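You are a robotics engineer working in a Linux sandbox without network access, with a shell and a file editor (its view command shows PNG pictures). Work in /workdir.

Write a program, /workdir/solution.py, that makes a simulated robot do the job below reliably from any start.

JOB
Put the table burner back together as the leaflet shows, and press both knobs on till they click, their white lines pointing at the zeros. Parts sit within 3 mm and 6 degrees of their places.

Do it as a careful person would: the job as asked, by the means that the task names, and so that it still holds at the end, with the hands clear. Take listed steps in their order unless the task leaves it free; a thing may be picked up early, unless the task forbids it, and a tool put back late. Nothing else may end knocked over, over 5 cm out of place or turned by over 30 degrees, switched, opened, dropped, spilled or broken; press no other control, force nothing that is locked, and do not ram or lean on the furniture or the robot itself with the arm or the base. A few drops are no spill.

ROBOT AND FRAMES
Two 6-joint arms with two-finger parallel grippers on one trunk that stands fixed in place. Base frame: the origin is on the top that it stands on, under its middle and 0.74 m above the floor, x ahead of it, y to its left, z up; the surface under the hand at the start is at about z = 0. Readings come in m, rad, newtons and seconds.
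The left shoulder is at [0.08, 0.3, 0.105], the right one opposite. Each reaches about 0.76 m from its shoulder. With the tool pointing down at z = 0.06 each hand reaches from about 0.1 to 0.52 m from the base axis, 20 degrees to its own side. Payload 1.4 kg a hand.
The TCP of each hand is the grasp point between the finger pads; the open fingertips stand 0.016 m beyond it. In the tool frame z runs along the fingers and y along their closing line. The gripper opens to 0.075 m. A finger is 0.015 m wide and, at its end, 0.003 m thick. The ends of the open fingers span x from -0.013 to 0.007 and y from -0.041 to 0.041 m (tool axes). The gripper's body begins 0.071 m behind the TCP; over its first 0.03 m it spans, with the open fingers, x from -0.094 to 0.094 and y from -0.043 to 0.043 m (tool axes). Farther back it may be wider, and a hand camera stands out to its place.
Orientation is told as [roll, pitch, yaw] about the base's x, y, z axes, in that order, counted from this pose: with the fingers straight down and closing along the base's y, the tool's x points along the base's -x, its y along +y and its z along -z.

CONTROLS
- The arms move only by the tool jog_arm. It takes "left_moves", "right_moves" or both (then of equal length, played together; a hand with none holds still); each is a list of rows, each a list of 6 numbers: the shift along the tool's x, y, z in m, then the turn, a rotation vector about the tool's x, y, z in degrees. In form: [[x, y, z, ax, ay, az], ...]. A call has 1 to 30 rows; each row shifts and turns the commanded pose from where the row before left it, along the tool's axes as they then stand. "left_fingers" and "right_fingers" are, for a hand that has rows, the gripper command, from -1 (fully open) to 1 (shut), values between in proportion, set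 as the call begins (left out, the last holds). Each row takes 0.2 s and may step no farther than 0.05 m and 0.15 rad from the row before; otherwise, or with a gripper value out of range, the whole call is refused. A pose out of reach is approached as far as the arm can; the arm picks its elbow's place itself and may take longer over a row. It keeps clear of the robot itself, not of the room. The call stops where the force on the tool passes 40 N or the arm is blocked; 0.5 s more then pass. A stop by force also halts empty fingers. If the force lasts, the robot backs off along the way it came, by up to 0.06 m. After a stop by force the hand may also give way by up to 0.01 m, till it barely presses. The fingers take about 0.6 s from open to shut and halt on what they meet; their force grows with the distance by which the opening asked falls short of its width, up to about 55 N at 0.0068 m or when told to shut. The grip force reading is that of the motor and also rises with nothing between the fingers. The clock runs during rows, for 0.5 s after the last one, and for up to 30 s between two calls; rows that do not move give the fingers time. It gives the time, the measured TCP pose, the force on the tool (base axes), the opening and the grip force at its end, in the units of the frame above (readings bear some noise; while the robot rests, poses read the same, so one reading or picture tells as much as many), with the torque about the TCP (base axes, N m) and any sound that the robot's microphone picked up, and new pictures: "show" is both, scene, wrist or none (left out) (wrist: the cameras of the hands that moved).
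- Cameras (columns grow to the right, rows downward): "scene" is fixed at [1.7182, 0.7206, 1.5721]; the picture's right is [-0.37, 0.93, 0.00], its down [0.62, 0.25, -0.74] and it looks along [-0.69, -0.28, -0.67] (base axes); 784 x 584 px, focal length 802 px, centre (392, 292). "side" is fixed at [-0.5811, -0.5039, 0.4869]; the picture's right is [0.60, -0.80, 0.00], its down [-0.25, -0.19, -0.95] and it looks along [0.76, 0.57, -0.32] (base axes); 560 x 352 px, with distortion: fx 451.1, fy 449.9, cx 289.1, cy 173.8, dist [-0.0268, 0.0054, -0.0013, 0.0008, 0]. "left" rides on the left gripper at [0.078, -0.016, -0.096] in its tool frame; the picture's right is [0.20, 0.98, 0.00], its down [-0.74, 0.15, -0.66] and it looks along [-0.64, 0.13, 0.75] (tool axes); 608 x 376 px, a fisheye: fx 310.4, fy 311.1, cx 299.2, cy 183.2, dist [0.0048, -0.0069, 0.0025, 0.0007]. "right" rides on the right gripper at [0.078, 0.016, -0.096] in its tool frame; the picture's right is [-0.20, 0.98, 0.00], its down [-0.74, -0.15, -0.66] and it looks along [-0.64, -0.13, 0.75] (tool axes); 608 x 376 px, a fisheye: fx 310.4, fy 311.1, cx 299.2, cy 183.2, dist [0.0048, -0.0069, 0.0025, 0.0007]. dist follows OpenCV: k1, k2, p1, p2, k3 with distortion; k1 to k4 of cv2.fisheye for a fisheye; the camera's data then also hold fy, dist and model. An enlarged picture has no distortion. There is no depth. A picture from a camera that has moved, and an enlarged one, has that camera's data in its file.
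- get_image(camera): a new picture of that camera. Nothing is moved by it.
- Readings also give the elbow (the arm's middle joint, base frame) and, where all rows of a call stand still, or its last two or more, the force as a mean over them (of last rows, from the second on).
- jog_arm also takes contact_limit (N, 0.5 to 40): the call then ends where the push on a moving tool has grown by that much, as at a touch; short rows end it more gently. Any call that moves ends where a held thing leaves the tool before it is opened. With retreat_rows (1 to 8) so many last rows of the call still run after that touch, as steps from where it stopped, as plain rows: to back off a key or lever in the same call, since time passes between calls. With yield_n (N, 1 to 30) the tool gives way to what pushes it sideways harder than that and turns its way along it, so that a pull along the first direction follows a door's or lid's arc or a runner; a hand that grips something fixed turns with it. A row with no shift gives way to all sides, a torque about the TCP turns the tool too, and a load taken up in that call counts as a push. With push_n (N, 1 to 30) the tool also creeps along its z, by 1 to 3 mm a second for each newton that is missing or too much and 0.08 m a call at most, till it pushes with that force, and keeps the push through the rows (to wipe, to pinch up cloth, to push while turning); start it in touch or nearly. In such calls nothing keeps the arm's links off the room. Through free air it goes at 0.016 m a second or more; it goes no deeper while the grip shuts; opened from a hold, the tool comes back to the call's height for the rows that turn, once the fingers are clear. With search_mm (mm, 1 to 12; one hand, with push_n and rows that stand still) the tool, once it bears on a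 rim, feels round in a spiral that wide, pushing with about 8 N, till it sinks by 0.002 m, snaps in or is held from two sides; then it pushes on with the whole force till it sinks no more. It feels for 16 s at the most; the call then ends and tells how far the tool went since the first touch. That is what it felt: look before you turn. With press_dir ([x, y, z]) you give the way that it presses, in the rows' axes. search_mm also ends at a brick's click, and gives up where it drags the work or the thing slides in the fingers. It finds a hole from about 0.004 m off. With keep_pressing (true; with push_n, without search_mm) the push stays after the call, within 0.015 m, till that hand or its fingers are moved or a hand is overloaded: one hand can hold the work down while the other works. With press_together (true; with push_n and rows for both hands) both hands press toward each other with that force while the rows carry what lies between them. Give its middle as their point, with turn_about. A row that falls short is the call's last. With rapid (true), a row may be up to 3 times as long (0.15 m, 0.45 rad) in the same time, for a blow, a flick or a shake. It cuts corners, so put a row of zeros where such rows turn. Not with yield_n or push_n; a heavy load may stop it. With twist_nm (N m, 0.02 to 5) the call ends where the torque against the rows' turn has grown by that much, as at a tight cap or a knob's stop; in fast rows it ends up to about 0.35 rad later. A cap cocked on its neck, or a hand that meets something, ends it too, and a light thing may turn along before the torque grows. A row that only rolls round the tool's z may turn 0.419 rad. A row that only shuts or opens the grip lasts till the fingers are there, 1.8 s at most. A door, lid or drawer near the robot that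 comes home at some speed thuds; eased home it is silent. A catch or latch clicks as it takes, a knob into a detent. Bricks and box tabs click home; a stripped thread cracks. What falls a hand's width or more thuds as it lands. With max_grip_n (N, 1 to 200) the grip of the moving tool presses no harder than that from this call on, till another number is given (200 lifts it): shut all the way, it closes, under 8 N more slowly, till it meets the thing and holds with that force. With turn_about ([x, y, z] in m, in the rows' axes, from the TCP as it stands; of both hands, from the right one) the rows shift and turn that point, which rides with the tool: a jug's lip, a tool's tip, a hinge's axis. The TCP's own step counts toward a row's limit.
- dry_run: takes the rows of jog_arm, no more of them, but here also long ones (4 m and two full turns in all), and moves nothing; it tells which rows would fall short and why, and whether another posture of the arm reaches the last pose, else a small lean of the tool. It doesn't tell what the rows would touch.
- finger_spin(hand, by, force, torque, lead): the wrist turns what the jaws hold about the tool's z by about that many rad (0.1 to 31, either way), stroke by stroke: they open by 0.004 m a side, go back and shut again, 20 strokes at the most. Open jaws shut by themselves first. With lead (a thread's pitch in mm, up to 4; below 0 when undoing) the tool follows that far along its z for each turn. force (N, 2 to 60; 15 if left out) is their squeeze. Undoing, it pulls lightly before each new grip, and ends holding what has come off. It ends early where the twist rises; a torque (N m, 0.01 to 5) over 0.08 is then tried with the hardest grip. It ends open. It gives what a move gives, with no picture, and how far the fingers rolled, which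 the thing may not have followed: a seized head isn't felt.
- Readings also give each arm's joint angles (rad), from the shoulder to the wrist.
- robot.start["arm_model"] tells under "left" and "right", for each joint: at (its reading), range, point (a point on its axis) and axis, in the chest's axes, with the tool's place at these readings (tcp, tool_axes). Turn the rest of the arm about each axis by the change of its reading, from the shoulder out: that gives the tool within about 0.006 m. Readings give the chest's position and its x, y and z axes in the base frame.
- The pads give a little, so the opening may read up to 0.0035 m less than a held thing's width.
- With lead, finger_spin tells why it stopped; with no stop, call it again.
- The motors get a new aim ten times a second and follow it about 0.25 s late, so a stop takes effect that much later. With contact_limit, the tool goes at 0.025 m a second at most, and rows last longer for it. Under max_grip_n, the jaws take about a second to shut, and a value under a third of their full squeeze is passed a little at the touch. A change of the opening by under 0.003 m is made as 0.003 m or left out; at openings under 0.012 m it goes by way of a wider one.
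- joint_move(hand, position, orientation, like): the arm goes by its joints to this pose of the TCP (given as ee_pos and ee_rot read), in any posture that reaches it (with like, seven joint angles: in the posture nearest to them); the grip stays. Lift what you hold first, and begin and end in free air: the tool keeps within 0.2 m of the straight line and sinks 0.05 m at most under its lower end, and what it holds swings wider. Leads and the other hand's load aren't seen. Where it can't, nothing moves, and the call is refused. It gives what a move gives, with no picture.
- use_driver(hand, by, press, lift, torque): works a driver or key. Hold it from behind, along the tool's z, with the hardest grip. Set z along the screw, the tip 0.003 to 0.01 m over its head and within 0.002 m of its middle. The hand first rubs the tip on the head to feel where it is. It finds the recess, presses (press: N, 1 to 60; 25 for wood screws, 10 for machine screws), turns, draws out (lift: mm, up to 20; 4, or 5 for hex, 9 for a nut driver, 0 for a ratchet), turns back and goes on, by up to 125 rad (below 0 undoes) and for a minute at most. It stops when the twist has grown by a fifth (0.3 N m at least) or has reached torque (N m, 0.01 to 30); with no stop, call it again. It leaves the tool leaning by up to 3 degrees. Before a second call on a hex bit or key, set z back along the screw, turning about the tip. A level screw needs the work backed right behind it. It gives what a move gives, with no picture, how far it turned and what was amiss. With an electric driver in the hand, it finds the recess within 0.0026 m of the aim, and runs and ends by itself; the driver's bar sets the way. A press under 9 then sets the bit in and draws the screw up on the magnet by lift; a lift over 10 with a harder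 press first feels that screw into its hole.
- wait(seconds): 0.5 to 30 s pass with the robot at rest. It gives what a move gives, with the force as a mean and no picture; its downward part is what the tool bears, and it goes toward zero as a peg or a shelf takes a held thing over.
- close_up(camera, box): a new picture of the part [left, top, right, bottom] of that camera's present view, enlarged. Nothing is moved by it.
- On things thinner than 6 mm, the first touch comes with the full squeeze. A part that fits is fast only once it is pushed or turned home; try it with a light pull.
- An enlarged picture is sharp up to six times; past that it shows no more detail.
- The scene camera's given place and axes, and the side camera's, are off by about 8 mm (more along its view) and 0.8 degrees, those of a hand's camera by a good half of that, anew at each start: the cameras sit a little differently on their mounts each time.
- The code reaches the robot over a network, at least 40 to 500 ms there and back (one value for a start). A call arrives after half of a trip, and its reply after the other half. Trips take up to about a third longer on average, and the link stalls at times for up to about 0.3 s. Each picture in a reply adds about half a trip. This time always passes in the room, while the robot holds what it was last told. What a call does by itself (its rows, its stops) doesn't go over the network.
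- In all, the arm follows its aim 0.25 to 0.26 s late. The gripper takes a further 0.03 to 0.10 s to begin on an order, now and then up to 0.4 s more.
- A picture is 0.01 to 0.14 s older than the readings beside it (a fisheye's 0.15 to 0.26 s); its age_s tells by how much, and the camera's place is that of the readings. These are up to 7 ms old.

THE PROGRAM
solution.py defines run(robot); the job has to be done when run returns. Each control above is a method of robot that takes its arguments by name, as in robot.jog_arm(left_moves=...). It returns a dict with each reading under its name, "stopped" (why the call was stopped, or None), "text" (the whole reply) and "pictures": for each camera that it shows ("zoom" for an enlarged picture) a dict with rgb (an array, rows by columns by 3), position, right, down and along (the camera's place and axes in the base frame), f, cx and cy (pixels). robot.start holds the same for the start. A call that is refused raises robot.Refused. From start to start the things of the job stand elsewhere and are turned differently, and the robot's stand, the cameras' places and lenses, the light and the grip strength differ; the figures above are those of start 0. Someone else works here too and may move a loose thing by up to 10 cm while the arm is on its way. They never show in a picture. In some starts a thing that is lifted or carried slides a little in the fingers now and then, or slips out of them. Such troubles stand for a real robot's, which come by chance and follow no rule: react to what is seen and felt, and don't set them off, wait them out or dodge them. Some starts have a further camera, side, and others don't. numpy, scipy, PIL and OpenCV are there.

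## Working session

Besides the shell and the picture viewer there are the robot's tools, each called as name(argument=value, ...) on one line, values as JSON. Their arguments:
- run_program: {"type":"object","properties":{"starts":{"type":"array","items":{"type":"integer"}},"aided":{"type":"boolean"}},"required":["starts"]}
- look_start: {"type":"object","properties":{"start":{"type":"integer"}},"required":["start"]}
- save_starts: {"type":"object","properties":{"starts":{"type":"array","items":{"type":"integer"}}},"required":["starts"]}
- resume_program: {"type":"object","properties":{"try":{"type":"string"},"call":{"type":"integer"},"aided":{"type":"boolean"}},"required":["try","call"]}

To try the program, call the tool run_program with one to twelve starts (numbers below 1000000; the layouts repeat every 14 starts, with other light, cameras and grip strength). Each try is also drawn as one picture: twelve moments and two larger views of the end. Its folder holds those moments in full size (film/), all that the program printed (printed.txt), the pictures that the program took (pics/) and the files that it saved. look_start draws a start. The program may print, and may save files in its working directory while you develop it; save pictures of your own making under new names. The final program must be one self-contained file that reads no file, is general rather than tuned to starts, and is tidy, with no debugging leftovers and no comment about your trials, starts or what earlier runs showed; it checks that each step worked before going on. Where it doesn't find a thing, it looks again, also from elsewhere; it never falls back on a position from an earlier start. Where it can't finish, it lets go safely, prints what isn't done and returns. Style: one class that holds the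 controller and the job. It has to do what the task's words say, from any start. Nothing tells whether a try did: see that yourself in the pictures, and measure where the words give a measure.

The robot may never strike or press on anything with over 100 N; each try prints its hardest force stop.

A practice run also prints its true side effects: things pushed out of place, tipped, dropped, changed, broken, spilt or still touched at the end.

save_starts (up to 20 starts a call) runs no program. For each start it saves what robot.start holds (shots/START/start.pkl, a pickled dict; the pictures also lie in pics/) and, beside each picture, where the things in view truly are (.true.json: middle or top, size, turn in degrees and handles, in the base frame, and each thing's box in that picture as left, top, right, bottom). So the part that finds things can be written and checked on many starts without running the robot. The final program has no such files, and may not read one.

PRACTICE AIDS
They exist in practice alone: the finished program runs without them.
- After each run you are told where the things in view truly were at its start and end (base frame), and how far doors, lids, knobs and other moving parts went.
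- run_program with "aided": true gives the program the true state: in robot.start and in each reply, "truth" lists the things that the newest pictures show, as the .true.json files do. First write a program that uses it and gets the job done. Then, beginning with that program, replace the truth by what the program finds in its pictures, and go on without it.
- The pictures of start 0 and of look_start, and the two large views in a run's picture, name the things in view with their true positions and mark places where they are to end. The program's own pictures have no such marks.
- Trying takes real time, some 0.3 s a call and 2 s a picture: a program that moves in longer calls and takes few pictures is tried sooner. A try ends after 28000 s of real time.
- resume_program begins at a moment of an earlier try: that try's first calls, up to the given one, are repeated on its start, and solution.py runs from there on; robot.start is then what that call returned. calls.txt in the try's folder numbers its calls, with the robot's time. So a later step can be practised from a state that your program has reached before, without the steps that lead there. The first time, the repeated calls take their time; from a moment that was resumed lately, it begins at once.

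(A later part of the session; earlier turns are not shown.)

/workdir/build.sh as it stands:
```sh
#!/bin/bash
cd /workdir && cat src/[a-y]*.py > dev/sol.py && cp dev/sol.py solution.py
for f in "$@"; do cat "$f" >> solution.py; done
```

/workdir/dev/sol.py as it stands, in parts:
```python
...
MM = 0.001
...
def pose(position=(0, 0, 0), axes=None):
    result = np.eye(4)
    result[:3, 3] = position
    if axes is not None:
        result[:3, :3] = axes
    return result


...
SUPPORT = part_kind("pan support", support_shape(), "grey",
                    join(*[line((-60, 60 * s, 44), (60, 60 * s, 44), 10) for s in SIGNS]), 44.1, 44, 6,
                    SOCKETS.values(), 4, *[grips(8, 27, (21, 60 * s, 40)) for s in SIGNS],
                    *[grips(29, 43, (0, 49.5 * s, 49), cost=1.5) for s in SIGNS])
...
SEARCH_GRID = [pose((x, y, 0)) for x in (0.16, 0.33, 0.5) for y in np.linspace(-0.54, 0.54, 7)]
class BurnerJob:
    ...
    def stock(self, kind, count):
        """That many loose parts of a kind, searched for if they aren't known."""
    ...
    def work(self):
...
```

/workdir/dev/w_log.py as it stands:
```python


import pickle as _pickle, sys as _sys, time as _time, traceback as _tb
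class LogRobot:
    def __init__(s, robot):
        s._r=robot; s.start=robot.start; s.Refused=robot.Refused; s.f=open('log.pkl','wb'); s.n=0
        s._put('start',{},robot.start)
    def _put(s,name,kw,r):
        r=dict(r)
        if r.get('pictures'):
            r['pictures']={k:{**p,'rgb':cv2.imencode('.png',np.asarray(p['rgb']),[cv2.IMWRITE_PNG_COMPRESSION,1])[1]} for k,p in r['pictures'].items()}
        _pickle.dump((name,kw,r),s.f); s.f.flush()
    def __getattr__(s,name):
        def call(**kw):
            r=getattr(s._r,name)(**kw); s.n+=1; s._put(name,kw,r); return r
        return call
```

run_program(starts=[160,161,162,163,164,165,166,167,168,169,170,171])

```text
start 160: the program ran to its end; ended at 635 s after 415 calls; force stops 0; side effects: none; picture: runs/050_start160/film.png
truly, at the start (base frame, m): table burner middle [0.288, 0.021, 0.033], turned 21.0 degrees; drip ring middle [0.269, 0.41, 0.011], turned -87.0 degrees; large burner body middle [0.467, 0.293, 0.022], turned -87.0 degrees; large flame crown middle [0.401, -0.256, 0.012], turned -95.0 degrees; large burner cap middle [0.299, 0.285, 0.011], turned -87.0 degrees; pan support middle [0.427, 0.413, 0.031], turned -87.0 degrees; drip ring middle [0.283, -0.372, 0.011], turned -95.0 degrees; small burner body middle [0.486, -0.264, 0.022], turned -95.0 degrees; small flame crown middle [0.382, 0.289, 0.012], turned -87.0 degrees; small burner cap middle [0.319, -0.248, 0.011], turned -95.0 degrees; pan support middle [0.44, -0.382, 0.031], turned -95.0 degrees; gas knob middle [0.231, 0.304, 0.016], turned -52.0 degrees; gas knob middle [0.239, -0.251, 0.016], turned -126.0 degrees; right burner tray middle [0.369, -0.328, 0.007], turned -95.0 degrees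; left burner tray middle [0.354, 0.362, 0.007], turned -87.0 degrees; burner leaflet middle [0.645, 0.05, 0.133], turned -90.0 degrees
truly, at the end (base frame, m): table burner middle [0.288, 0.021, 0.033], turned 21.0 degrees; drip ring middle [0.352, 0.076, 0.057], turned 128.0 degrees; large burner body middle [0.206, 0.02, 0.052], turned -157.0 degrees; large flame crown middle [0.206, 0.02, 0.073], turned -14.0 degrees; large burner cap middle [0.205, 0.02, 0.082], turned 39.0 degrees; pan support middle [0.352, 0.076, 0.071], turned -160.0 degrees; drip ring middle [0.204, 0.02, 0.057], turned -81.0 degrees; small burner body middle [0.351, 0.075, 0.052], turned -42.0 degrees; small flame crown middle [0.352, 0.074, 0.073], turned -142.0 degrees; small burner cap middle [0.353, 0.074, 0.082], turned 165.0 degrees; pan support middle [0.205, 0.02, 0.071], turned 21.0 degrees; gas knob middle [0.389, -0.026, 0.065], turned 20.0 degrees; gas knob middle [0.243, -0.081, 0.065], turned 21.0 degrees; red staff t-shirt middle [0.188, -0.587, 0.044], its own corners (two of the hem, then the upper outer ends) [[0.179, -0.493, 0.005], [0.207, -0.597, 0.002], [0.058, -0.506, 0.012], [0.247, -0.517, 0.001]], the middle of its top edge [0.155, -0.698, 0.005], 12% lying open; left burner tray middle [0.354, 0.362, 0.007], turned -87.0 degrees; right burner tray middle [0.369, -0.328, 0.007], turned -95.0 degrees
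The burner is put together.

start 161: the program ran to its end; ended at 755 s after 408 calls; force stops 0; side effects: none; picture: runs/050_start161/film.png
truly, at the start (base frame, m): table burner middle [0.295, -0.06, 0.033], turned -140.0 degrees; drip ring middle [0.265, 0.409, 0.011], turned -102.0 degrees; large burner body middle [0.426, 0.245, 0.022], turned -102.0 degrees; large flame crown middle [0.4, -0.32, 0.012], turned -90.0 degrees; large burner cap middle [0.262, 0.28, 0.011], turned -102.0 degrees; pan support middle [0.417, 0.371, 0.031], turned -102.0 degrees; drip ring middle [0.293, -0.447, 0.011], turned -90.0 degrees; small burner body middle [0.485, -0.32, 0.022], turned -90.0 degrees; small flame crown middle [0.343, 0.262, 0.012], turned -102.0 degrees; small burner cap middle [0.317, -0.32, 0.011], turned -90.0 degrees; pan support middle [0.45, -0.442, 0.031], turned -90.0 degrees; gas knob middle [0.201, 0.316, 0.016], turned -67.0 degrees; gas knob middle [0.171, -0.373, 0.012], turned 41.0 degrees; left burner tray middle [0.334, 0.341, 0.007], turned -102.0 degrees; right burner tray middle [0.375, -0.395, 0.007], turned -90.0 degrees; burner leaflet middle [0.645, -0.05, 0.133], turned -90.0 degrees
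truly, at the end (base frame, m): table burner middle [0.295, -0.06, 0.033], turned -140.0 degrees; drip ring middle [0.373, -0.032, 0.057], turned 99.0 degrees; large burner body middle [0.374, -0.032, 0.052], turned 162.0 degrees; large flame crown middle [0.373, -0.032, 0.073], turned 115.0 degrees; large burner cap middle [0.373, -0.031, 0.082], turned -62.0 degrees; pan support middle [0.374, -0.032, 0.071], turned 130.0 degrees; drip ring middle [0.254, -0.132, 0.057], turned 55.0 degrees; small burner body middle [0.254, -0.132, 0.052], turned -80.0 degrees; small flame crown middle [0.253, -0.132, 0.073], turned 178.0 degrees; small burner cap middle [0.254, -0.132, 0.082], turned 100.0 degrees; pan support middle [0.253, -0.131, 0.071], turned 40.0 degrees; gas knob middle [0.304, 0.051, 0.065], turned -141.0 degrees; gas knob middle [0.184, -0.048, 0.065], turned -141.0 degrees; left burner tray middle [0.334, 0.341, 0.007], turned -102.0 degrees; right burner tray middle [0.375, -0.395, 0.007], turned -90.0 degrees; red staff t-shirt middle [0.188, -0.687, 0.044], its own corners (two of the hem, then the upper outer ends) [[0.179, -0.593, 0.005], [0.207, -0.697, 0.002], [0.058, -0.606, 0.012], [0.247, -0.617, 0.001]], the middle of its top edge [0.155, -0.798, 0.005], 12% lying open
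Setback: the small flame crown isn't where it was seen before.
The burner is put together.

start 162: the program ran to its end; ended at 782 s after 431 calls; force stops 0; side effects: none; picture: runs/050_start162/film.png
truly, at the start (base frame, m): table burner middle [0.289, 0.068, 0.033], turned -165.0 degrees; drip ring middle [0.282, 0.452, 0.011], turned -97.0 degrees; large burner body middle [0.457, 0.303, 0.022], turned -97.0 degrees; large flame crown middle [0.376, -0.225, 0.012], turned -89.0 degrees; large burner cap middle [0.291, 0.323, 0.011], turned -97.0 degrees; pan support middle [0.437, 0.428, 0.031], turned -97.0 degrees; drip ring middle [0.271, -0.354, 0.011], turned -89.0 degrees; small burner body middle [0.461, -0.224, 0.022], turned -89.0 degrees; small flame crown middle [0.373, 0.313, 0.012], turned -97.0 degrees; small burner cap middle [0.293, -0.226, 0.011], turned -89.0 degrees; pan support middle [0.428, -0.347, 0.031], turned -89.0 degrees; gas knob middle [0.227, 0.353, 0.016], turned -62.0 degrees; gas knob middle [0.233, -0.237, 0.016], turned -151.0 degrees; right burner tray middle [0.352, -0.301, 0.007], turned -89.0 degrees; left burner tray middle [0.357, 0.39, 0.007], turned -97.0 degrees; burner leaflet middle [0.645, 0.05, 0.133], turned -90.0 degrees
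truly, at the end (base frame, m): table burner middle [0.289, 0.068, 0.033], turned -165.0 degrees; drip ring middle [0.371, 0.061, 0.057], turned 105.0 degrees; large burner body middle [0.372, 0.061, 0.052], turned -140.0 degrees; large flame crown middle [0.372, 0.061, 0.073], turned -28.0 degrees; large burner cap middle [0.372, 0.061, 0.082], turned -157.0 degrees; pan support middle [0.371, 0.06, 0.071], turned -165.0 degrees; drip ring middle [0.219, 0.021, 0.057], turned -148.0 degrees; small burner body middle [0.221, 0.021, 0.052], turned -43.0 degrees; small flame crown middle [0.221, 0.022, 0.073], turned 9.0 degrees; small burner cap middle [0.222, 0.022, 0.082], turned 17.0 degrees; pan support middle [0.22, 0.02, 0.071], turned 15.0 degrees; gas knob middle [0.344, 0.165, 0.065], turned -166.0 degrees; gas knob middle [0.193, 0.125, 0.065], turned -165.0 degrees; red staff t-shirt middle [0.188, -0.587, 0.044], its own corners (two of the hem, then the upper outer ends) [[0.179, -0.493, 0.005], [0.207, -0.597, 0.002], [0.058, -0.506, 0.012], [0.247, -0.517, 0.001]], the middle of its top edge [0.155, -0.698, 0.005], 12% lying open; left burner tray middle [0.357, 0.39, 0.007], turned -97.0 degrees; right burner tray middle [0.352, -0.301, 0.007], turned -89.0 degrees
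Setback: the small burner body slipped out of the right hand.
The burner is put together.

start 163: the program ran to its end; ended at 706 s after 442 calls; force stops 0; side effects: none; picture: runs/050_start163/film.png
truly, at the start (base frame, m): table burner middle [0.26, -0.15, 0.033], turned 81.0 degrees; drip ring middle [0.316, 0.303, 0.011], turned -99.0 degrees; large burner body middle [0.485, 0.147, 0.022], turned -99.0 degrees; large flame crown middle [0.4, -0.42, 0.012], turned -90.0 degrees; large burner cap middle [0.319, 0.174, 0.011], turned -99.0 degrees; pan support middle [0.47, 0.273, 0.031], turned -99.0 degrees; drip ring middle [0.293, -0.547, 0.011], turned -90.0 degrees; small burner body middle [0.485, -0.42, 0.022], turned -90.0 degrees; small flame crown middle [0.401, 0.161, 0.012], turned -99.0 degrees; small burner cap middle [0.317, -0.42, 0.011], turned -90.0 degrees; pan support middle [0.45, -0.542, 0.031], turned -90.0 degrees; gas knob middle [0.257, 0.208, 0.016], turned -64.0 degrees; gas knob middle [0.059, -0.459, 0.012], turned 36.0 degrees; left burner tray middle [0.389, 0.239, 0.007], turned -99.0 degrees; right burner tray middle [0.375, -0.495, 0.007], turned -90.0 degrees; burner leaflet middle [0.645, -0.15, 0.133], turned -90.0 degrees
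truly, at the end (base frame, m): table burner middle [0.26, -0.15, 0.033], turned 81.0 degrees; drip ring middle [0.244, -0.069, 0.057], turned -111.0 degrees; large burner body middle [0.22, -0.223, 0.052], turned 161.0 degrees; large flame crown middle [0.22, -0.222, 0.073], turned -144.0 degrees; large burner cap middle [0.22, -0.222, 0.082], turned -170.0 degrees; pan support middle [0.245, -0.068, 0.071], turned 171.0 degrees; drip ring middle [0.219, -0.223, 0.057], turned -84.0 degrees; small burner body middle [0.244, -0.068, 0.052], turned 126.0 degrees; small flame crown middle [0.245, -0.068, 0.073], turned 11.0 degrees; small burner cap middle [0.245, -0.069, 0.082], turned 155.0 degrees; pan support middle [0.22, -0.223, 0.071], turned -9.0 degrees; gas knob middle [0.351, -0.086, 0.065], turned 81.0 degrees; gas knob middle [0.327, -0.24, 0.065], turned 81.0 degrees; right burner tray middle [0.375, -0.495, 0.007], turned -90.0 degrees; left burner tray middle [0.389, 0.239, 0.007], turned -99.0 degrees; red staff t-shirt middle [0.188, -0.787, 0.044], its own corners (two of the hem, then the upper outer ends) [[0.179, -0.693, 0.005], [0.207, -0.797, 0.002], [0.058, -0.706, 0.012], [0.247, -0.717, 0.001]], the middle of its top edge [0.155, -0.898, 0.005], 12% lying open
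The burner is put together.

start 164: the program ran to its end; ended at 870 s after 463 calls; force stops 0; side effects: none; picture: runs/050_start164/film.png
truly, at the start (base frame, m): table burner middle [0.338, 0.1, 0.033], turned -103.0 degrees; drip ring middle [0.274, 0.549, 0.011], turned -100.0 degrees; large burner body middle [0.44, 0.39, 0.022], turned -100.0 degrees; large flame crown middle [0.4, -0.17, 0.012], turned -90.0 degrees; large burner cap middle [0.275, 0.42, 0.011], turned -100.0 degrees; pan support middle [0.428, 0.516, 0.031], turned -100.0 degrees; drip ring middle [0.293, -0.297, 0.011], turned -90.0 degrees; small burner body middle [0.485, -0.17, 0.022], turned -90.0 degrees; small flame crown middle [0.357, 0.405, 0.012], turned -100.0 degrees; small burner cap middle [0.317, -0.17, 0.011], turned -90.0 degrees; pan support middle [0.45, -0.292, 0.031], turned -90.0 degrees; gas knob middle [0.213, 0.455, 0.016], turned -65.0 degrees; gas knob middle [0.168, -0.204, 0.012], turned -9.0 degrees; right burner tray middle [0.375, -0.245, 0.007], turned -90.0 degrees; left burner tray middle [0.345, 0.484, 0.007], turned -100.0 degrees; burner leaflet middle [0.645, 0.1, 0.133], turned -90.0 degrees
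truly, at the end (base frame, m): table burner middle [0.338, 0.1, 0.033], turned -103.0 degrees; drip ring middle [0.383, 0.171, 0.057], turned 166.0 degrees; large burner body middle [0.383, 0.17, 0.052], turned -159.0 degrees; large flame crown middle [0.383, 0.17, 0.073], turned 62.0 degrees; large burner cap middle [0.382, 0.17, 0.082], turned 37.0 degrees; pan support middle [0.384, 0.17, 0.071], turned 167.0 degrees; drip ring middle [0.348, 0.016, 0.057], turned 47.0 degrees; small burner body middle [0.347, 0.019, 0.052], turned 92.0 degrees; small flame crown middle [0.348, 0.019, 0.073], turned -174.0 degrees; small burner cap middle [0.348, 0.019, 0.082], turned -14.0 degrees; pan support middle [0.348, 0.018, 0.071], turned -13.0 degrees; gas knob middle [0.278, 0.195, 0.065], turned -104.0 degrees; gas knob middle [0.242, 0.043, 0.065], turned -103.0 degrees; red staff t-shirt middle [0.188, -0.537, 0.044], its own corners (two of the hem, then the upper outer ends) [[0.179, -0.443, 0.005], [0.207, -0.547, 0.002], [0.058, -0.456, 0.012], [0.247, -0.467, 0.001]], the middle of its top edge [0.155, -0.648, 0.005], 12% lying open; left burner tray middle [0.345, 0.484, 0.007], turned -100.0 degrees; right burner tray middle [0.375, -0.245, 0.007], turned -90.0 degrees
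Setback: the knob needs another grip.
The burner is put together.

start 165: the program ran to its end; ended at 823 s after 427 calls; force stops 0; side effects: none; picture: runs/050_start165/film.png
truly, at the start (base frame, m): table burner middle [0.276, 0.045, 0.033], turned -150.0 degrees; drip ring middle [0.276, 0.429, 0.011], turned -88.0 degrees; large burner body middle [0.473, 0.31, 0.022], turned -88.0 degrees; large flame crown middle [0.4, -0.22, 0.012], turned -90.0 degrees; large burner cap middle [0.305, 0.303, 0.011], turned -88.0 degrees; pan support middle [0.433, 0.43, 0.031], turned -88.0 degrees; drip ring middle [0.293, -0.347, 0.011], turned -90.0 degrees; small burner body middle [0.485, -0.22, 0.022], turned -90.0 degrees; small flame crown middle [0.388, 0.306, 0.012], turned -88.0 degrees; small burner cap middle [0.317, -0.22, 0.011], turned -90.0 degrees; pan support middle [0.45, -0.342, 0.031], turned -90.0 degrees; gas knob middle [0.237, 0.324, 0.016], turned -53.0 degrees; gas knob middle [0.156, -0.235, 0.012], turned -63.0 degrees; right burner tray middle [0.375, -0.295, 0.007], turned -90.0 degrees; left burner tray middle [0.36, 0.38, 0.007], turned -88.0 degrees; burner leaflet middle [0.645, 0.05, 0.133], turned -90.0 degrees
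truly, at the end (base frame, m): table burner middle [0.276, 0.045, 0.033], turned -150.0 degrees; drip ring middle [0.357, 0.059, 0.057], turned 134.0 degrees; large burner body middle [0.358, 0.059, 0.052], turned 91.0 degrees; large flame crown middle [0.359, 0.059, 0.073], turned -30.0 degrees; large burner cap middle [0.358, 0.059, 0.082], turned -164.0 degrees; pan support middle [0.357, 0.059, 0.071], turned -150.0 degrees; drip ring middle [0.223, -0.016, 0.057], turned -60.0 degrees; small burner body middle [0.222, -0.018, 0.052], turned -31.0 degrees; small flame crown middle [0.222, -0.018, 0.073], turned -134.0 degrees; small burner cap middle [0.222, -0.018, 0.082], turned 149.0 degrees; pan support middle [0.222, -0.019, 0.071], turned 30.0 degrees; gas knob middle [0.168, 0.076, 0.065], turned -150.0 degrees; gas knob middle [0.304, 0.153, 0.065], turned -150.0 degrees; red staff t-shirt middle [0.188, -0.587, 0.044], its own corners (two of the hem, then the upper outer ends) [[0.179, -0.493, 0.005], [0.207, -0.597, 0.002], [0.058, -0.506, 0.012], [0.247, -0.517, 0.001]], the middle of its top edge [0.155, -0.698, 0.005], 12% lying open; left burner tray middle [0.36, 0.38, 0.007], turned -88.0 degrees; right burner tray middle [0.375, -0.295, 0.007], turned -90.0 degrees
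The burner is put together.

start 166: the program ran to its end; ended at 3588 s after 937 calls; force stops 0; side effects: none; picture: runs/050_start166/film.png
truly, at the start (base frame, m): table burner middle [0.268, 0.093, 0.033], turned 167.0 degrees; drip ring middle [0.256, 0.481, 0.011], turned -91.0 degrees; large burner body middle [0.446, 0.351, 0.022], turned -91.0 degrees; large flame crown middle [0.382, -0.234, 0.012], turned -86.0 degrees; large burner cap middle [0.278, 0.354, 0.011], turned -91.0 degrees; pan support middle [0.412, 0.474, 0.031], turned -91.0 degrees; drip ring middle [0.284, -0.368, 0.011], turned -86.0 degrees; small burner body middle [0.467, -0.228, 0.022], turned -86.0 degrees; small flame crown middle [0.361, 0.353, 0.012], turned -91.0 degrees; small burner cap middle [0.299, -0.239, 0.011], turned -86.0 degrees; pan support middle [0.44, -0.352, 0.031], turned -86.0 degrees; gas knob middle [0.211, 0.378, 0.016], turned -56.0 degrees; gas knob middle [0.234, -0.267, 0.016], turned -121.0 degrees; right burner tray middle [0.362, -0.31, 0.007], turned -86.0 degrees; left burner tray middle [0.337, 0.428, 0.007], turned -91.0 degrees; burner leaflet middle [0.637, 0.068, 0.133], turned -87.0 degrees
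truly, at the end (base frame, m): table burner middle [0.268, 0.093, 0.033], turned 167.0 degrees; drip ring middle [0.186, 0.082, 0.057], turned -145.0 degrees; large burner body middle [0.338, 0.048, 0.052], turned -149.0 degrees; large flame crown middle [0.339, 0.048, 0.073], turned -24.0 degrees; large burner cap middle [0.339, 0.048, 0.082], turned 166.0 degrees; pan support middle [0.186, 0.084, 0.071], turned 167.0 degrees; drip ring middle [0.338, 0.047, 0.057], turned 62.0 degrees; small burner body middle [0.186, 0.083, 0.052], turned -23.0 degrees; small flame crown middle [0.186, 0.083, 0.073], turned -164.0 degrees; small burner cap middle [0.186, 0.084, 0.082], turned -99.0 degrees; pan support middle [0.338, 0.047, 0.071], turned -13.0 degrees; gas knob middle [0.21, 0.188, 0.065], turned 167.0 degrees; gas knob middle [0.362, 0.153, 0.065], turned 167.0 degrees; left burner tray middle [0.337, 0.428, 0.007], turned -91.0 degrees; red staff t-shirt middle [0.188, -0.587, 0.044], its own corners (two of the hem, then the upper outer ends) [[0.179, -0.493, 0.005], [0.207, -0.597, 0.002], [0.058, -0.506, 0.012], [0.247, -0.517, 0.001]], the middle of its top edge [0.155, -0.698, 0.005], 12% lying open; right burner tray middle [0.362, -0.31, 0.007], turned -86.0 degrees
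Setback: the drip ring isn't where it was seen before.
Setback: the pan support wasn't found.
The burner is put together.

start 167: the program ran to its end; ended at 740 s after 411 calls; force stops 0; side effects: none; picture: runs/050_start167/film.png
truly, at the start (base frame, m): table burner middle [0.296, 0.051, 0.033], turned 166.0 degrees; drip ring middle [0.221, 0.47, 0.011], turned -90.0 degrees; large burner body middle [0.414, 0.344, 0.022], turned -90.0 degrees; large flame crown middle [0.339, -0.181, 0.012], turned -87.0 degrees; large burner cap middle [0.246, 0.343, 0.011], turned -90.0 degrees; pan support middle [0.378, 0.465, 0.031], turned -90.0 degrees; drip ring middle [0.238, -0.313, 0.011], turned -87.0 degrees; small burner body middle [0.424, -0.177, 0.022], turned -87.0 degrees; small flame crown middle [0.329, 0.343, 0.012], turned -90.0 degrees; small burner cap middle [0.256, -0.185, 0.011], turned -87.0 degrees; pan support middle [0.395, -0.3, 0.031], turned -87.0 degrees; gas knob middle [0.179, 0.366, 0.016], turned -55.0 degrees; gas knob middle [0.183, -0.199, 0.016], turned -144.0 degrees; right burner tray middle [0.318, -0.257, 0.007], turned -87.0 degrees; left burner tray middle [0.304, 0.418, 0.007], turned -90.0 degrees; burner leaflet middle [0.595, 0.1, 0.133], turned -90.0 degrees
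truly, at the end (base frame, m): table burner middle [0.296, 0.051, 0.033], turned 166.0 degrees; drip ring middle [0.213, 0.042, 0.057], turned 169.0 degrees; large burner body middle [0.366, 0.004, 0.052], turned 166.0 degrees; large flame crown middle [0.365, 0.004, 0.073], turned -115.0 degrees; large burner cap middle [0.365, 0.005, 0.082], turned 17.0 degrees; pan support middle [0.366, 0.006, 0.071], turned 166.0 degrees; drip ring middle [0.366, 0.004, 0.057], turned 68.0 degrees; small burner body middle [0.214, 0.042, 0.052], turned -41.0 degrees; small flame crown middle [0.214, 0.043, 0.073], turned 31.0 degrees; small burner cap middle [0.214, 0.043, 0.082], turned 5.0 degrees; pan support middle [0.215, 0.043, 0.071], turned -14.0 degrees; gas knob middle [0.392, 0.11, 0.065], turned 166.0 degrees; gas knob middle [0.24, 0.147, 0.065], turned 166.0 degrees; left burner tray middle [0.304, 0.418, 0.007], turned -90.0 degrees; red staff t-shirt middle [0.138, -0.537, 0.044], its own corners (two of the hem, then the upper outer ends) [[0.129, -0.443, 0.005], [0.157, -0.547, 0.002], [0.008, -0.456, 0.012], [0.197, -0.467, 0.001]], the middle of its top edge [0.105, -0.648, 0.005], 12% lying open; right burner tray middle [0.318, -0.257, 0.007], turned -87.0 degrees
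The burner is put together.

start 168: the program ran to its end; ended at 700 s after 431 calls; force stops 0; side effects: none; picture: runs/050_start168/film.png
truly, at the start (base frame, m): table burner middle [0.29, 0.1, 0.033], turned -60.0 degrees; drip ring middle [0.241, 0.541, 0.011], turned -98.0 degrees; large burner body middle [0.413, 0.388, 0.022], turned -98.0 degrees; large flame crown middle [0.333, -0.173, 0.012], turned -89.0 degrees; large burner cap middle [0.247, 0.412, 0.011], turned -98.0 degrees; pan support middle [0.396, 0.514, 0.031], turned -98.0 degrees; drip ring middle [0.229, -0.302, 0.011], turned -89.0 degrees; small burner body middle [0.418, -0.171, 0.022], turned -89.0 degrees; small flame crown middle [0.329, 0.4, 0.012], turned -98.0 degrees; small burner cap middle [0.25, -0.174, 0.011], turned -89.0 degrees; pan support middle [0.385, -0.294, 0.031], turned -89.0 degrees; gas knob middle [0.184, 0.444, 0.016], turned -63.0 degrees; gas knob middle [0.184, -0.198, 0.016], turned -124.0 degrees; right burner tray middle [0.31, -0.248, 0.007], turned -89.0 degrees; left burner tray middle [0.315, 0.478, 0.007], turned -98.0 degrees; burner leaflet middle [0.595, 0.1, 0.133], turned -90.0 degrees
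truly, at the end (base frame, m): table burner middle [0.29, 0.1, 0.033], turned -60.0 degrees; drip ring middle [0.276, 0.183, 0.057], turned 165.0 degrees; large burner body middle [0.275, 0.181, 0.052], turned -23.0 degrees; large flame crown middle [0.275, 0.18, 0.073], turned -30.0 degrees; large burner cap middle [0.275, 0.18, 0.082], turned 172.0 degrees; pan support middle [0.276, 0.181, 0.071], turned 30.0 degrees; drip ring middle [0.353, 0.046, 0.057], turned 64.0 degrees; small burner body middle [0.353, 0.047, 0.052], turned -44.0 degrees; small flame crown middle [0.354, 0.046, 0.073], turned 172.0 degrees; small burner cap middle [0.353, 0.047, 0.082], turned 152.0 degrees; pan support middle [0.353, 0.046, 0.071], turned -60.0 degrees; gas knob middle [0.182, 0.128, 0.065], turned -61.0 degrees; gas knob middle [0.259, -0.007, 0.065], turned -60.0 degrees; left burner tray middle [0.315, 0.478, 0.007], turned -98.0 degrees; red staff t-shirt middle [0.138, -0.537, 0.044], its own corners (two of the hem, then the upper outer ends) [[0.129, -0.443, 0.005], [0.157, -0.547, 0.002], [0.008, -0.456, 0.012], [0.197, -0.467, 0.001]], the middle of its top edge [0.105, -0.648, 0.005], 12% lying open; right burner tray middle [0.31, -0.248, 0.007], turned -89.0 degrees
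The burner is put together.

start 169: the program ran to its end; ended at 654 s after 407 calls; force stops 0; side effects: none; picture: runs/050_start169/film.png
truly, at the start (base frame, m): table burner middle [0.309, 0.059, 0.033], turned -165.0 degrees; drip ring middle [0.269, 0.406, 0.011], turned -88.0 degrees; large burner body middle [0.466, 0.287, 0.022], turned -88.0 degrees; large flame crown middle [0.41, -0.247, 0.012], turned -86.0 degrees; large burner cap middle [0.298, 0.28, 0.011], turned -88.0 degrees; pan support middle [0.426, 0.408, 0.031], turned -88.0 degrees; drip ring middle [0.313, -0.382, 0.011], turned -86.0 degrees; small burner body middle [0.494, -0.24, 0.022], turned -86.0 degrees; small flame crown middle [0.381, 0.284, 0.012], turned -88.0 degrees; small burner cap middle [0.327, -0.253, 0.011], turned -86.0 degrees; pan support middle [0.469, -0.365, 0.031], turned -86.0 degrees; gas knob middle [0.231, 0.3, 0.016], turned -53.0 degrees; gas knob middle [0.144, -0.249, 0.012], turned 127.0 degrees; right burner tray middle [0.391, -0.324, 0.007], turned -86.0 degrees; left burner tray middle [0.353, 0.357, 0.007], turned -88.0 degrees; burner leaflet middle [0.645, 0.05, 0.133], turned -90.0 degrees
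truly, at the end (base frame, m): table burner middle [0.309, 0.059, 0.033], turned -165.0 degrees; drip ring middle [0.392, 0.053, 0.057], turned 135.0 degrees; large burner body middle [0.391, 0.052, 0.052], turned -74.0 degrees; large flame crown middle [0.391, 0.053, 0.073], turned -28.0 degrees; large burner cap middle [0.392, 0.052, 0.082], turned -43.0 degrees; pan support middle [0.392, 0.052, 0.071], turned -165.0 degrees; drip ring middle [0.24, 0.012, 0.057], turned -58.0 degrees; small burner body middle [0.241, 0.013, 0.052], turned 139.0 degrees; small flame crown middle [0.24, 0.013, 0.073], turned 16.0 degrees; small burner cap middle [0.24, 0.013, 0.082], turned 155.0 degrees; pan support middle [0.241, 0.012, 0.071], turned 15.0 degrees; gas knob middle [0.213, 0.117, 0.065], turned -165.0 degrees; gas knob middle [0.364, 0.157, 0.065], turned -165.0 degrees; red staff t-shirt middle [0.188, -0.587, 0.044], its own corners (two of the hem, then the upper outer ends) [[0.179, -0.493, 0.005], [0.207, -0.597, 0.002], [0.058, -0.506, 0.012], [0.247, -0.517, 0.001]], the middle of its top edge [0.155, -0.698, 0.005], 12% lying open; left burner tray middle [0.353, 0.357, 0.007], turned -88.0 degrees; right burner tray middle [0.391, -0.324, 0.007], turned -86.0 degrees
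The burner is put together.

start 170: the program ran to its end; ended at 640 s after 404 calls; force stops 0; side effects: none; picture: runs/050_start170/film.png
truly, at the start (base frame, m): table burner middle [0.303, 0.062, 0.033], turned 159.0 degrees; drip ring middle [0.27, 0.451, 0.011], turned -88.0 degrees; large burner body middle [0.467, 0.333, 0.022], turned -88.0 degrees; large flame crown middle [0.39, -0.225, 0.012], turned -91.0 degrees; large burner cap middle [0.299, 0.326, 0.011], turned -88.0 degrees; pan support middle [0.427, 0.453, 0.031], turned -88.0 degrees; drip ring middle [0.281, -0.351, 0.011], turned -91.0 degrees; small burner body middle [0.475, -0.227, 0.022], turned -91.0 degrees; small flame crown middle [0.382, 0.329, 0.012], turned -88.0 degrees; small burner cap middle [0.307, -0.224, 0.011], turned -91.0 degrees; pan support middle [0.438, -0.348, 0.031], turned -91.0 degrees; gas knob middle [0.231, 0.346, 0.016], turned -53.0 degrees; gas knob middle [0.253, -0.252, 0.016], turned 90.0 degrees; right burner tray middle [0.364, -0.3, 0.007], turned -91.0 degrees; left burner tray middle [0.354, 0.403, 0.007], turned -88.0 degrees; burner leaflet middle [0.649, 0.092, 0.133], turned -90.0 degrees
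truly, at the end (base frame, m): table burner middle [0.303, 0.062, 0.033], turned 159.0 degrees; drip ring middle [0.221, 0.065, 0.057], turned 144.0 degrees; large burner body middle [0.367, 0.009, 0.052], turned -124.0 degrees; large flame crown middle [0.367, 0.008, 0.073], turned -22.0 degrees; large burner cap middle [0.366, 0.008, 0.082], turned -49.0 degrees; pan support middle [0.22, 0.064, 0.071], turned 159.0 degrees; drip ring middle [0.367, 0.008, 0.057], turned 56.0 degrees; small burner body middle [0.221, 0.064, 0.052], turned 128.0 degrees; small flame crown middle [0.221, 0.064, 0.073], turned 55.0 degrees; small burner cap middle [0.221, 0.064, 0.082], turned 23.0 degrees; pan support middle [0.367, 0.008, 0.071], turned -21.0 degrees; gas knob middle [0.404, 0.109, 0.065], turned 160.0 degrees; gas knob middle [0.259, 0.165, 0.065], turned 159.0 degrees; red staff t-shirt middle [0.188, -0.587, 0.044], its own corners (two of the hem, then the upper outer ends) [[0.179, -0.493, 0.005], [0.207, -0.597, 0.002], [0.058, -0.506, 0.012], [0.247, -0.517, 0.001]], the middle of its top edge [0.155, -0.698, 0.005], 12% lying open; left burner tray middle [0.354, 0.403, 0.007], turned -88.0 degrees; right burner tray middle [0.364, -0.3, 0.007], turned -91.0 degrees
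The burner is put together.

start 171: the program ran to its end; ended at 696 s after 436 calls; force stops 0; side effects: none; picture: runs/050_start171/film.png
truly, at the start (base frame, m): table burner middle [0.363, 0.137, 0.033], turned -179.0 degrees; drip ring middle [0.269, 0.478, 0.011], turned -86.0 degrees; large burner body middle [0.469, 0.364, 0.022], turned -86.0 degrees; large flame crown middle [0.39, -0.195, 0.012], turned -92.0 degrees; large burner cap middle [0.301, 0.353, 0.011], turned -86.0 degrees; pan support middle [0.426, 0.484, 0.031], turned -86.0 degrees; drip ring middle [0.279, -0.319, 0.011], turned -92.0 degrees; small burner body middle [0.475, -0.198, 0.022], turned -92.0 degrees; small flame crown middle [0.384, 0.359, 0.012], turned -86.0 degrees; small burner cap middle [0.307, -0.193, 0.011], turned -92.0 degrees; pan support middle [0.437, -0.319, 0.031], turned -92.0 degrees; gas knob middle [0.233, 0.371, 0.016], turned -51.0 degrees; gas knob middle [0.248, -0.206, 0.016], turned -116.0 degrees; right burner tray middle [0.363, -0.27, 0.007], turned -92.0 degrees; left burner tray middle [0.354, 0.432, 0.007], turned -86.0 degrees; burner leaflet middle [0.645, 0.1, 0.133], turned -90.0 degrees
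truly, at the end (base frame, m): table burner middle [0.363, 0.137, 0.033], turned -179.0 degrees; drip ring middle [0.442, 0.111, 0.057], turned -179.0 degrees; large burner body middle [0.442, 0.11, 0.052], turned -130.0 degrees; large flame crown middle [0.442, 0.11, 0.073], turned -1.0 degrees; large burner cap middle [0.441, 0.111, 0.082], turned -145.0 degrees; pan support middle [0.442, 0.111, 0.071], turned -179.0 degrees; drip ring middle [0.285, 0.109, 0.057], turned 61.0 degrees; small burner body middle [0.285, 0.108, 0.052], turned -75.0 degrees; small flame crown middle [0.286, 0.108, 0.073], turned 35.0 degrees; small burner cap middle [0.287, 0.109, 0.082], turned 120.0 degrees; pan support middle [0.285, 0.107, 0.071], turned 1.0 degrees; gas knob middle [0.284, 0.216, 0.065], turned -180.0 degrees; gas knob middle [0.44, 0.218, 0.065], turned -179.0 degrees; red staff t-shirt middle [0.188, -0.537, 0.044], its own corners (two of the hem, then the upper outer ends) [[0.179, -0.443, 0.005], [0.207, -0.547, 0.002], [0.058, -0.456, 0.012], [0.247, -0.467, 0.001]], the middle of its top edge [0.155, -0.648, 0.005], 12% lying open; left burner tray middle [0.354, 0.432, 0.007], turned -86.0 degrees; right burner tray middle [0.363, -0.27, 0.007], turned -92.0 degrees
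The burner is put together.
```

```bash
cd /workdir; cat runs/050_start166/printed.txt | tail -5; ls runs/050_start166 runs/050_start166/film; ls runs/050_start166/pics | wc -l; awk 'NR>1{d=$2-p; if(d>12) printf "%s:%s(%d) ", $1,$4,d} {p=$2}' runs/050_start166/calls.txt | cut -c1-1500
```

```text
Setback: the drip ring isn't where it was seen before.
Setback: the pan support wasn't found.
The burner is put together.
runs/050_start166:
calls.txt
film
film.png
pics
printed.txt
solution.py

runs/050_start166/film:
00_0s.png
01_76s.png
02_132s.png
03_278s.png
04_557s.png
05_846s.png
06_1048s.png
07_1492s.png
08_2139s.png
09_2854s.png
10_3206s.png
11_3588s.png
540
206:jog_arm(13) 209:jog_arm(14) 629:jog_arm(33) 632:jog_arm(35) 635:jog_arm(32) 638:jog_arm(33) 641:jog_arm(35) 644:jog_arm(33) 647:jog_arm(31) 650:jog_arm(34) 653:jog_arm(29) 656:jog_arm(28) 659:jog_arm(32) 662:jog_arm(32) 665:jog_arm(28) 668:jog_arm(35) 671:jog_arm(33) 674:jog_arm(33) 677:jog_arm(35) 680:jog_arm(33) 683:jog_arm(33) 686:jog_arm(35) 689:jog_arm(35) 692:jog_arm(33) 695:jog_arm(31) 698:jog_arm(32) 701:jog_arm(25) 704:jog_arm(30) 707:jog_arm(29) 710:jog_arm(32) 713:jog_arm(33) 716:jog_arm(34) 721:jog_arm(30) 724:jog_arm(33) 727:jog_arm(33) 730:jog_arm(32) 733:jog_arm(35) 736:jog_arm(32) 739:jog_arm(33) 742:jog_arm(33) 745:jog_arm(35) 748:jog_arm(33) 751:jog_arm(29) 754:jog_arm(32) 757:jog_arm(32) 760:jog_arm(33) 763:jog_arm(35) 766:jog_arm(34) 769:jog_arm(33) 772:jog_arm(35) 775:jog_arm(33) 778:jog_arm(32) 781:jog_arm(35) 784:jog_arm(33) 787:jog_arm(33) 790:jog_arm(35) 793:jog_arm(33) 796:jog_arm(32) 799:jog_arm(34) 802:jog_arm(33) 805:jog_arm(32) 
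```

View /workdir/runs/050_start166/film.png

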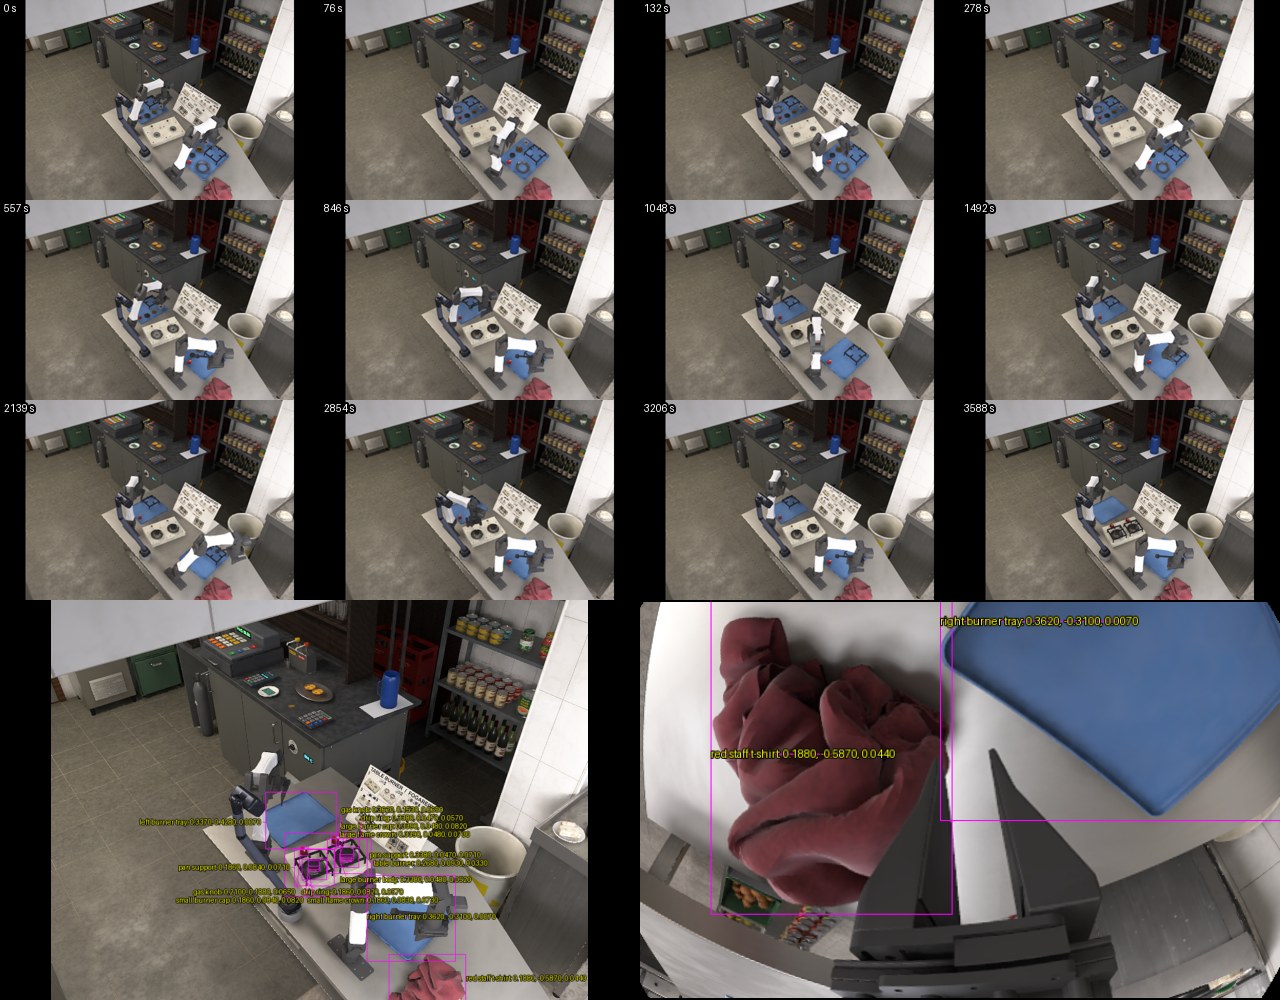

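```bash
cd /workdir; cat > dev/w_sup.py <<'EOF'


class Dropper(BurnerJob):
    def due(self):
        return [SUPPORT]
    def survey(self,arm):
        v=super().survey(arm)
        print('sup',[((p.pose[:3,3]/MM).round().astype(int).tolist(),round(float(p.score),2),bool(p.sure)) for p in self.loose if p.kind is SUPPORT])
        return v
    def plan(self,kind):
        self.patience=0
        self.stock(kind,2);raise RuntimeError('test over')

def run(robot):
    SEARCH_GRID[:]=[pose((.33,.36,0)),pose((.5,.54,0)),pose((.33,-.36,0)),pose((.5,-.36,0))]
    global print
    r=LogRobot(robot);p=print
    print=lambda *a:p(r.n,*[str(x).replace('Setback: the ','') for x in a])
    try: Dropper(r).work()
    except Exception: print(_tb.format_exc()[-900:])
EOF
./build.sh dev/w_log.py dev/w_sup.py; ls runs/050_start166/pics | sed -n '1,3p;200,204p'
```

```text
000_left.json
000_left.png
000_right.json
357_zoom.png
360_zoom.json
360_zoom.png
364_right.json
364_right.png
```

run_program(starts=[166], aided=true)

```text
start 166: the program ran to its end; ended at 263 s after 134 calls; force stops 0; side effects: none; picture: runs/051_start166/film.png
truly, at the start (base frame, m): table burner middle [0.268, 0.093, 0.033], turned 167.0 degrees; drip ring middle [0.256, 0.481, 0.011], turned -91.0 degrees; large burner body middle [0.446, 0.351, 0.022], turned -91.0 degrees; large flame crown middle [0.382, -0.234, 0.012], turned -86.0 degrees; large burner cap middle [0.278, 0.354, 0.011], turned -91.0 degrees; pan support middle [0.412, 0.474, 0.031], turned -91.0 degrees; drip ring middle [0.284, -0.368, 0.011], turned -86.0 degrees; small burner body middle [0.467, -0.228, 0.022], turned -86.0 degrees; small flame crown middle [0.361, 0.353, 0.012], turned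 -91.0 degrees; small burner cap middle [0.299, -0.239, 0.011], turned -86.0 degrees; pan support middle [0.44, -0.352, 0.031], turned -86.0 degrees; gas knob middle [0.211, 0.378, 0.016], turned -56.0 degrees; gas knob middle [0.234, -0.267, 0.016], turned -121.0 degrees; right burner tray middle [0.362, -0.31, 0.007], turned -86.0 degrees; left burner tray middle [0.337, 0.428, 0.007], turned -91.0 degrees; burner leaflet middle [0.637, 0.068, 0.133], turned -87.0 degrees
truly, at the end (base frame, m): table burner middle [0.268, 0.093, 0.033], turned 167.0 degrees; drip ring middle [0.256, 0.481, 0.011], turned -91.0 degrees; large burner body middle [0.446, 0.351, 0.022], turned -91.0 degrees; large flame crown middle [0.382, -0.234, 0.012], turned -86.0 degrees; large burner cap middle [0.278, 0.354, 0.011], turned -91.0 degrees; pan support middle [0.412, 0.474, 0.031], turned -91.0 degrees; drip ring middle [0.284, -0.368, 0.011], turned -86.0 degrees; small burner body middle [0.467, -0.228, 0.022], turned -86.0 degrees; small flame crown middle [0.361, 0.353, 0.012], turned -91.0 degrees; small burner cap middle [0.299, -0.239, 0.011], turned -86.0 degrees; pan support middle [0.44, -0.352, 0.031], turned -86.0 degrees; gas knob middle [0.211, 0.378, 0.016], turned -56.0 degrees; gas knob middle [0.234, -0.267, 0.016], turned -121.0 degrees; red staff t-shirt middle [0.188, -0.587, 0.044], its own corners (two of the hem, then the upper outer ends) [[0.179, -0.493, 0.005], [0.207, -0.597, 0.002], [0.058, -0.506, 0.012], [0.247, -0.517, 0.001]], the middle of its top edge [0.155, -0.698, 0.005], 12% lying open; left burner tray middle [0.337, 0.428, 0.007], turned -91.0 degrees; right burner tray middle [0.362, -0.31, 0.007], turned -86.0 degrees
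24 sup []
27 sup []
30 sup []
33 sup []
36 sup [([406, 470, 3], 0.54, False)]
69 sup [([406, 470, 3], 0.54, False)]
72 sup [([406, 470, 3], 0.54, False), ([446, -355, 4], 0.64, False)]
75 sup [([406, 470, 3], 0.54, False), ([445, -355, 2], 0.67, True)]
78 sup [([406, 470, 3], 0.54, False), ([445, -355, 3], 0.68, True)]
81 sup [([406, 470, 3], 0.54, False), ([444, -354, 2], 0.71, True)]
86 sup [([406, 470, 3], 0.54, False), ([444, -354, 2], 0.71, True)]
89 sup [([406, 470, 3], 0.54, False), ([444, -354, 2], 0.71, True)]
92 sup [([406, 470, 3], 0.54, False), ([444, -354, 2], 0.71, True)]
97 sup [([445, -355, 4], 0.62, True)]
100 sup [([444, -354, 3], 0.71, True)]
103 sup [([444, -357, 3], 0.73, True)]
106 sup [([445, -354, 4], 0.66, True)]
109 sup [([444, -355, 4], 0.76, True)]
112 sup [([444, -355, 4], 0.76, True)]
117 sup [([444, -355, 4], 0.76, True)]
120 sup [([444, -355, 4], 0.76, True)]
123 sup [([444, -355, 4], 0.76, True)]
126 sup [([444, -355, 4], 0.76, True)]
129 sup [([444, -355, 4], 0.76, True)]
132 sup [([444, -355, 4], 0.76, True)]
132 pan support wasn't found.
134 Not done: pan support not fitted.
```

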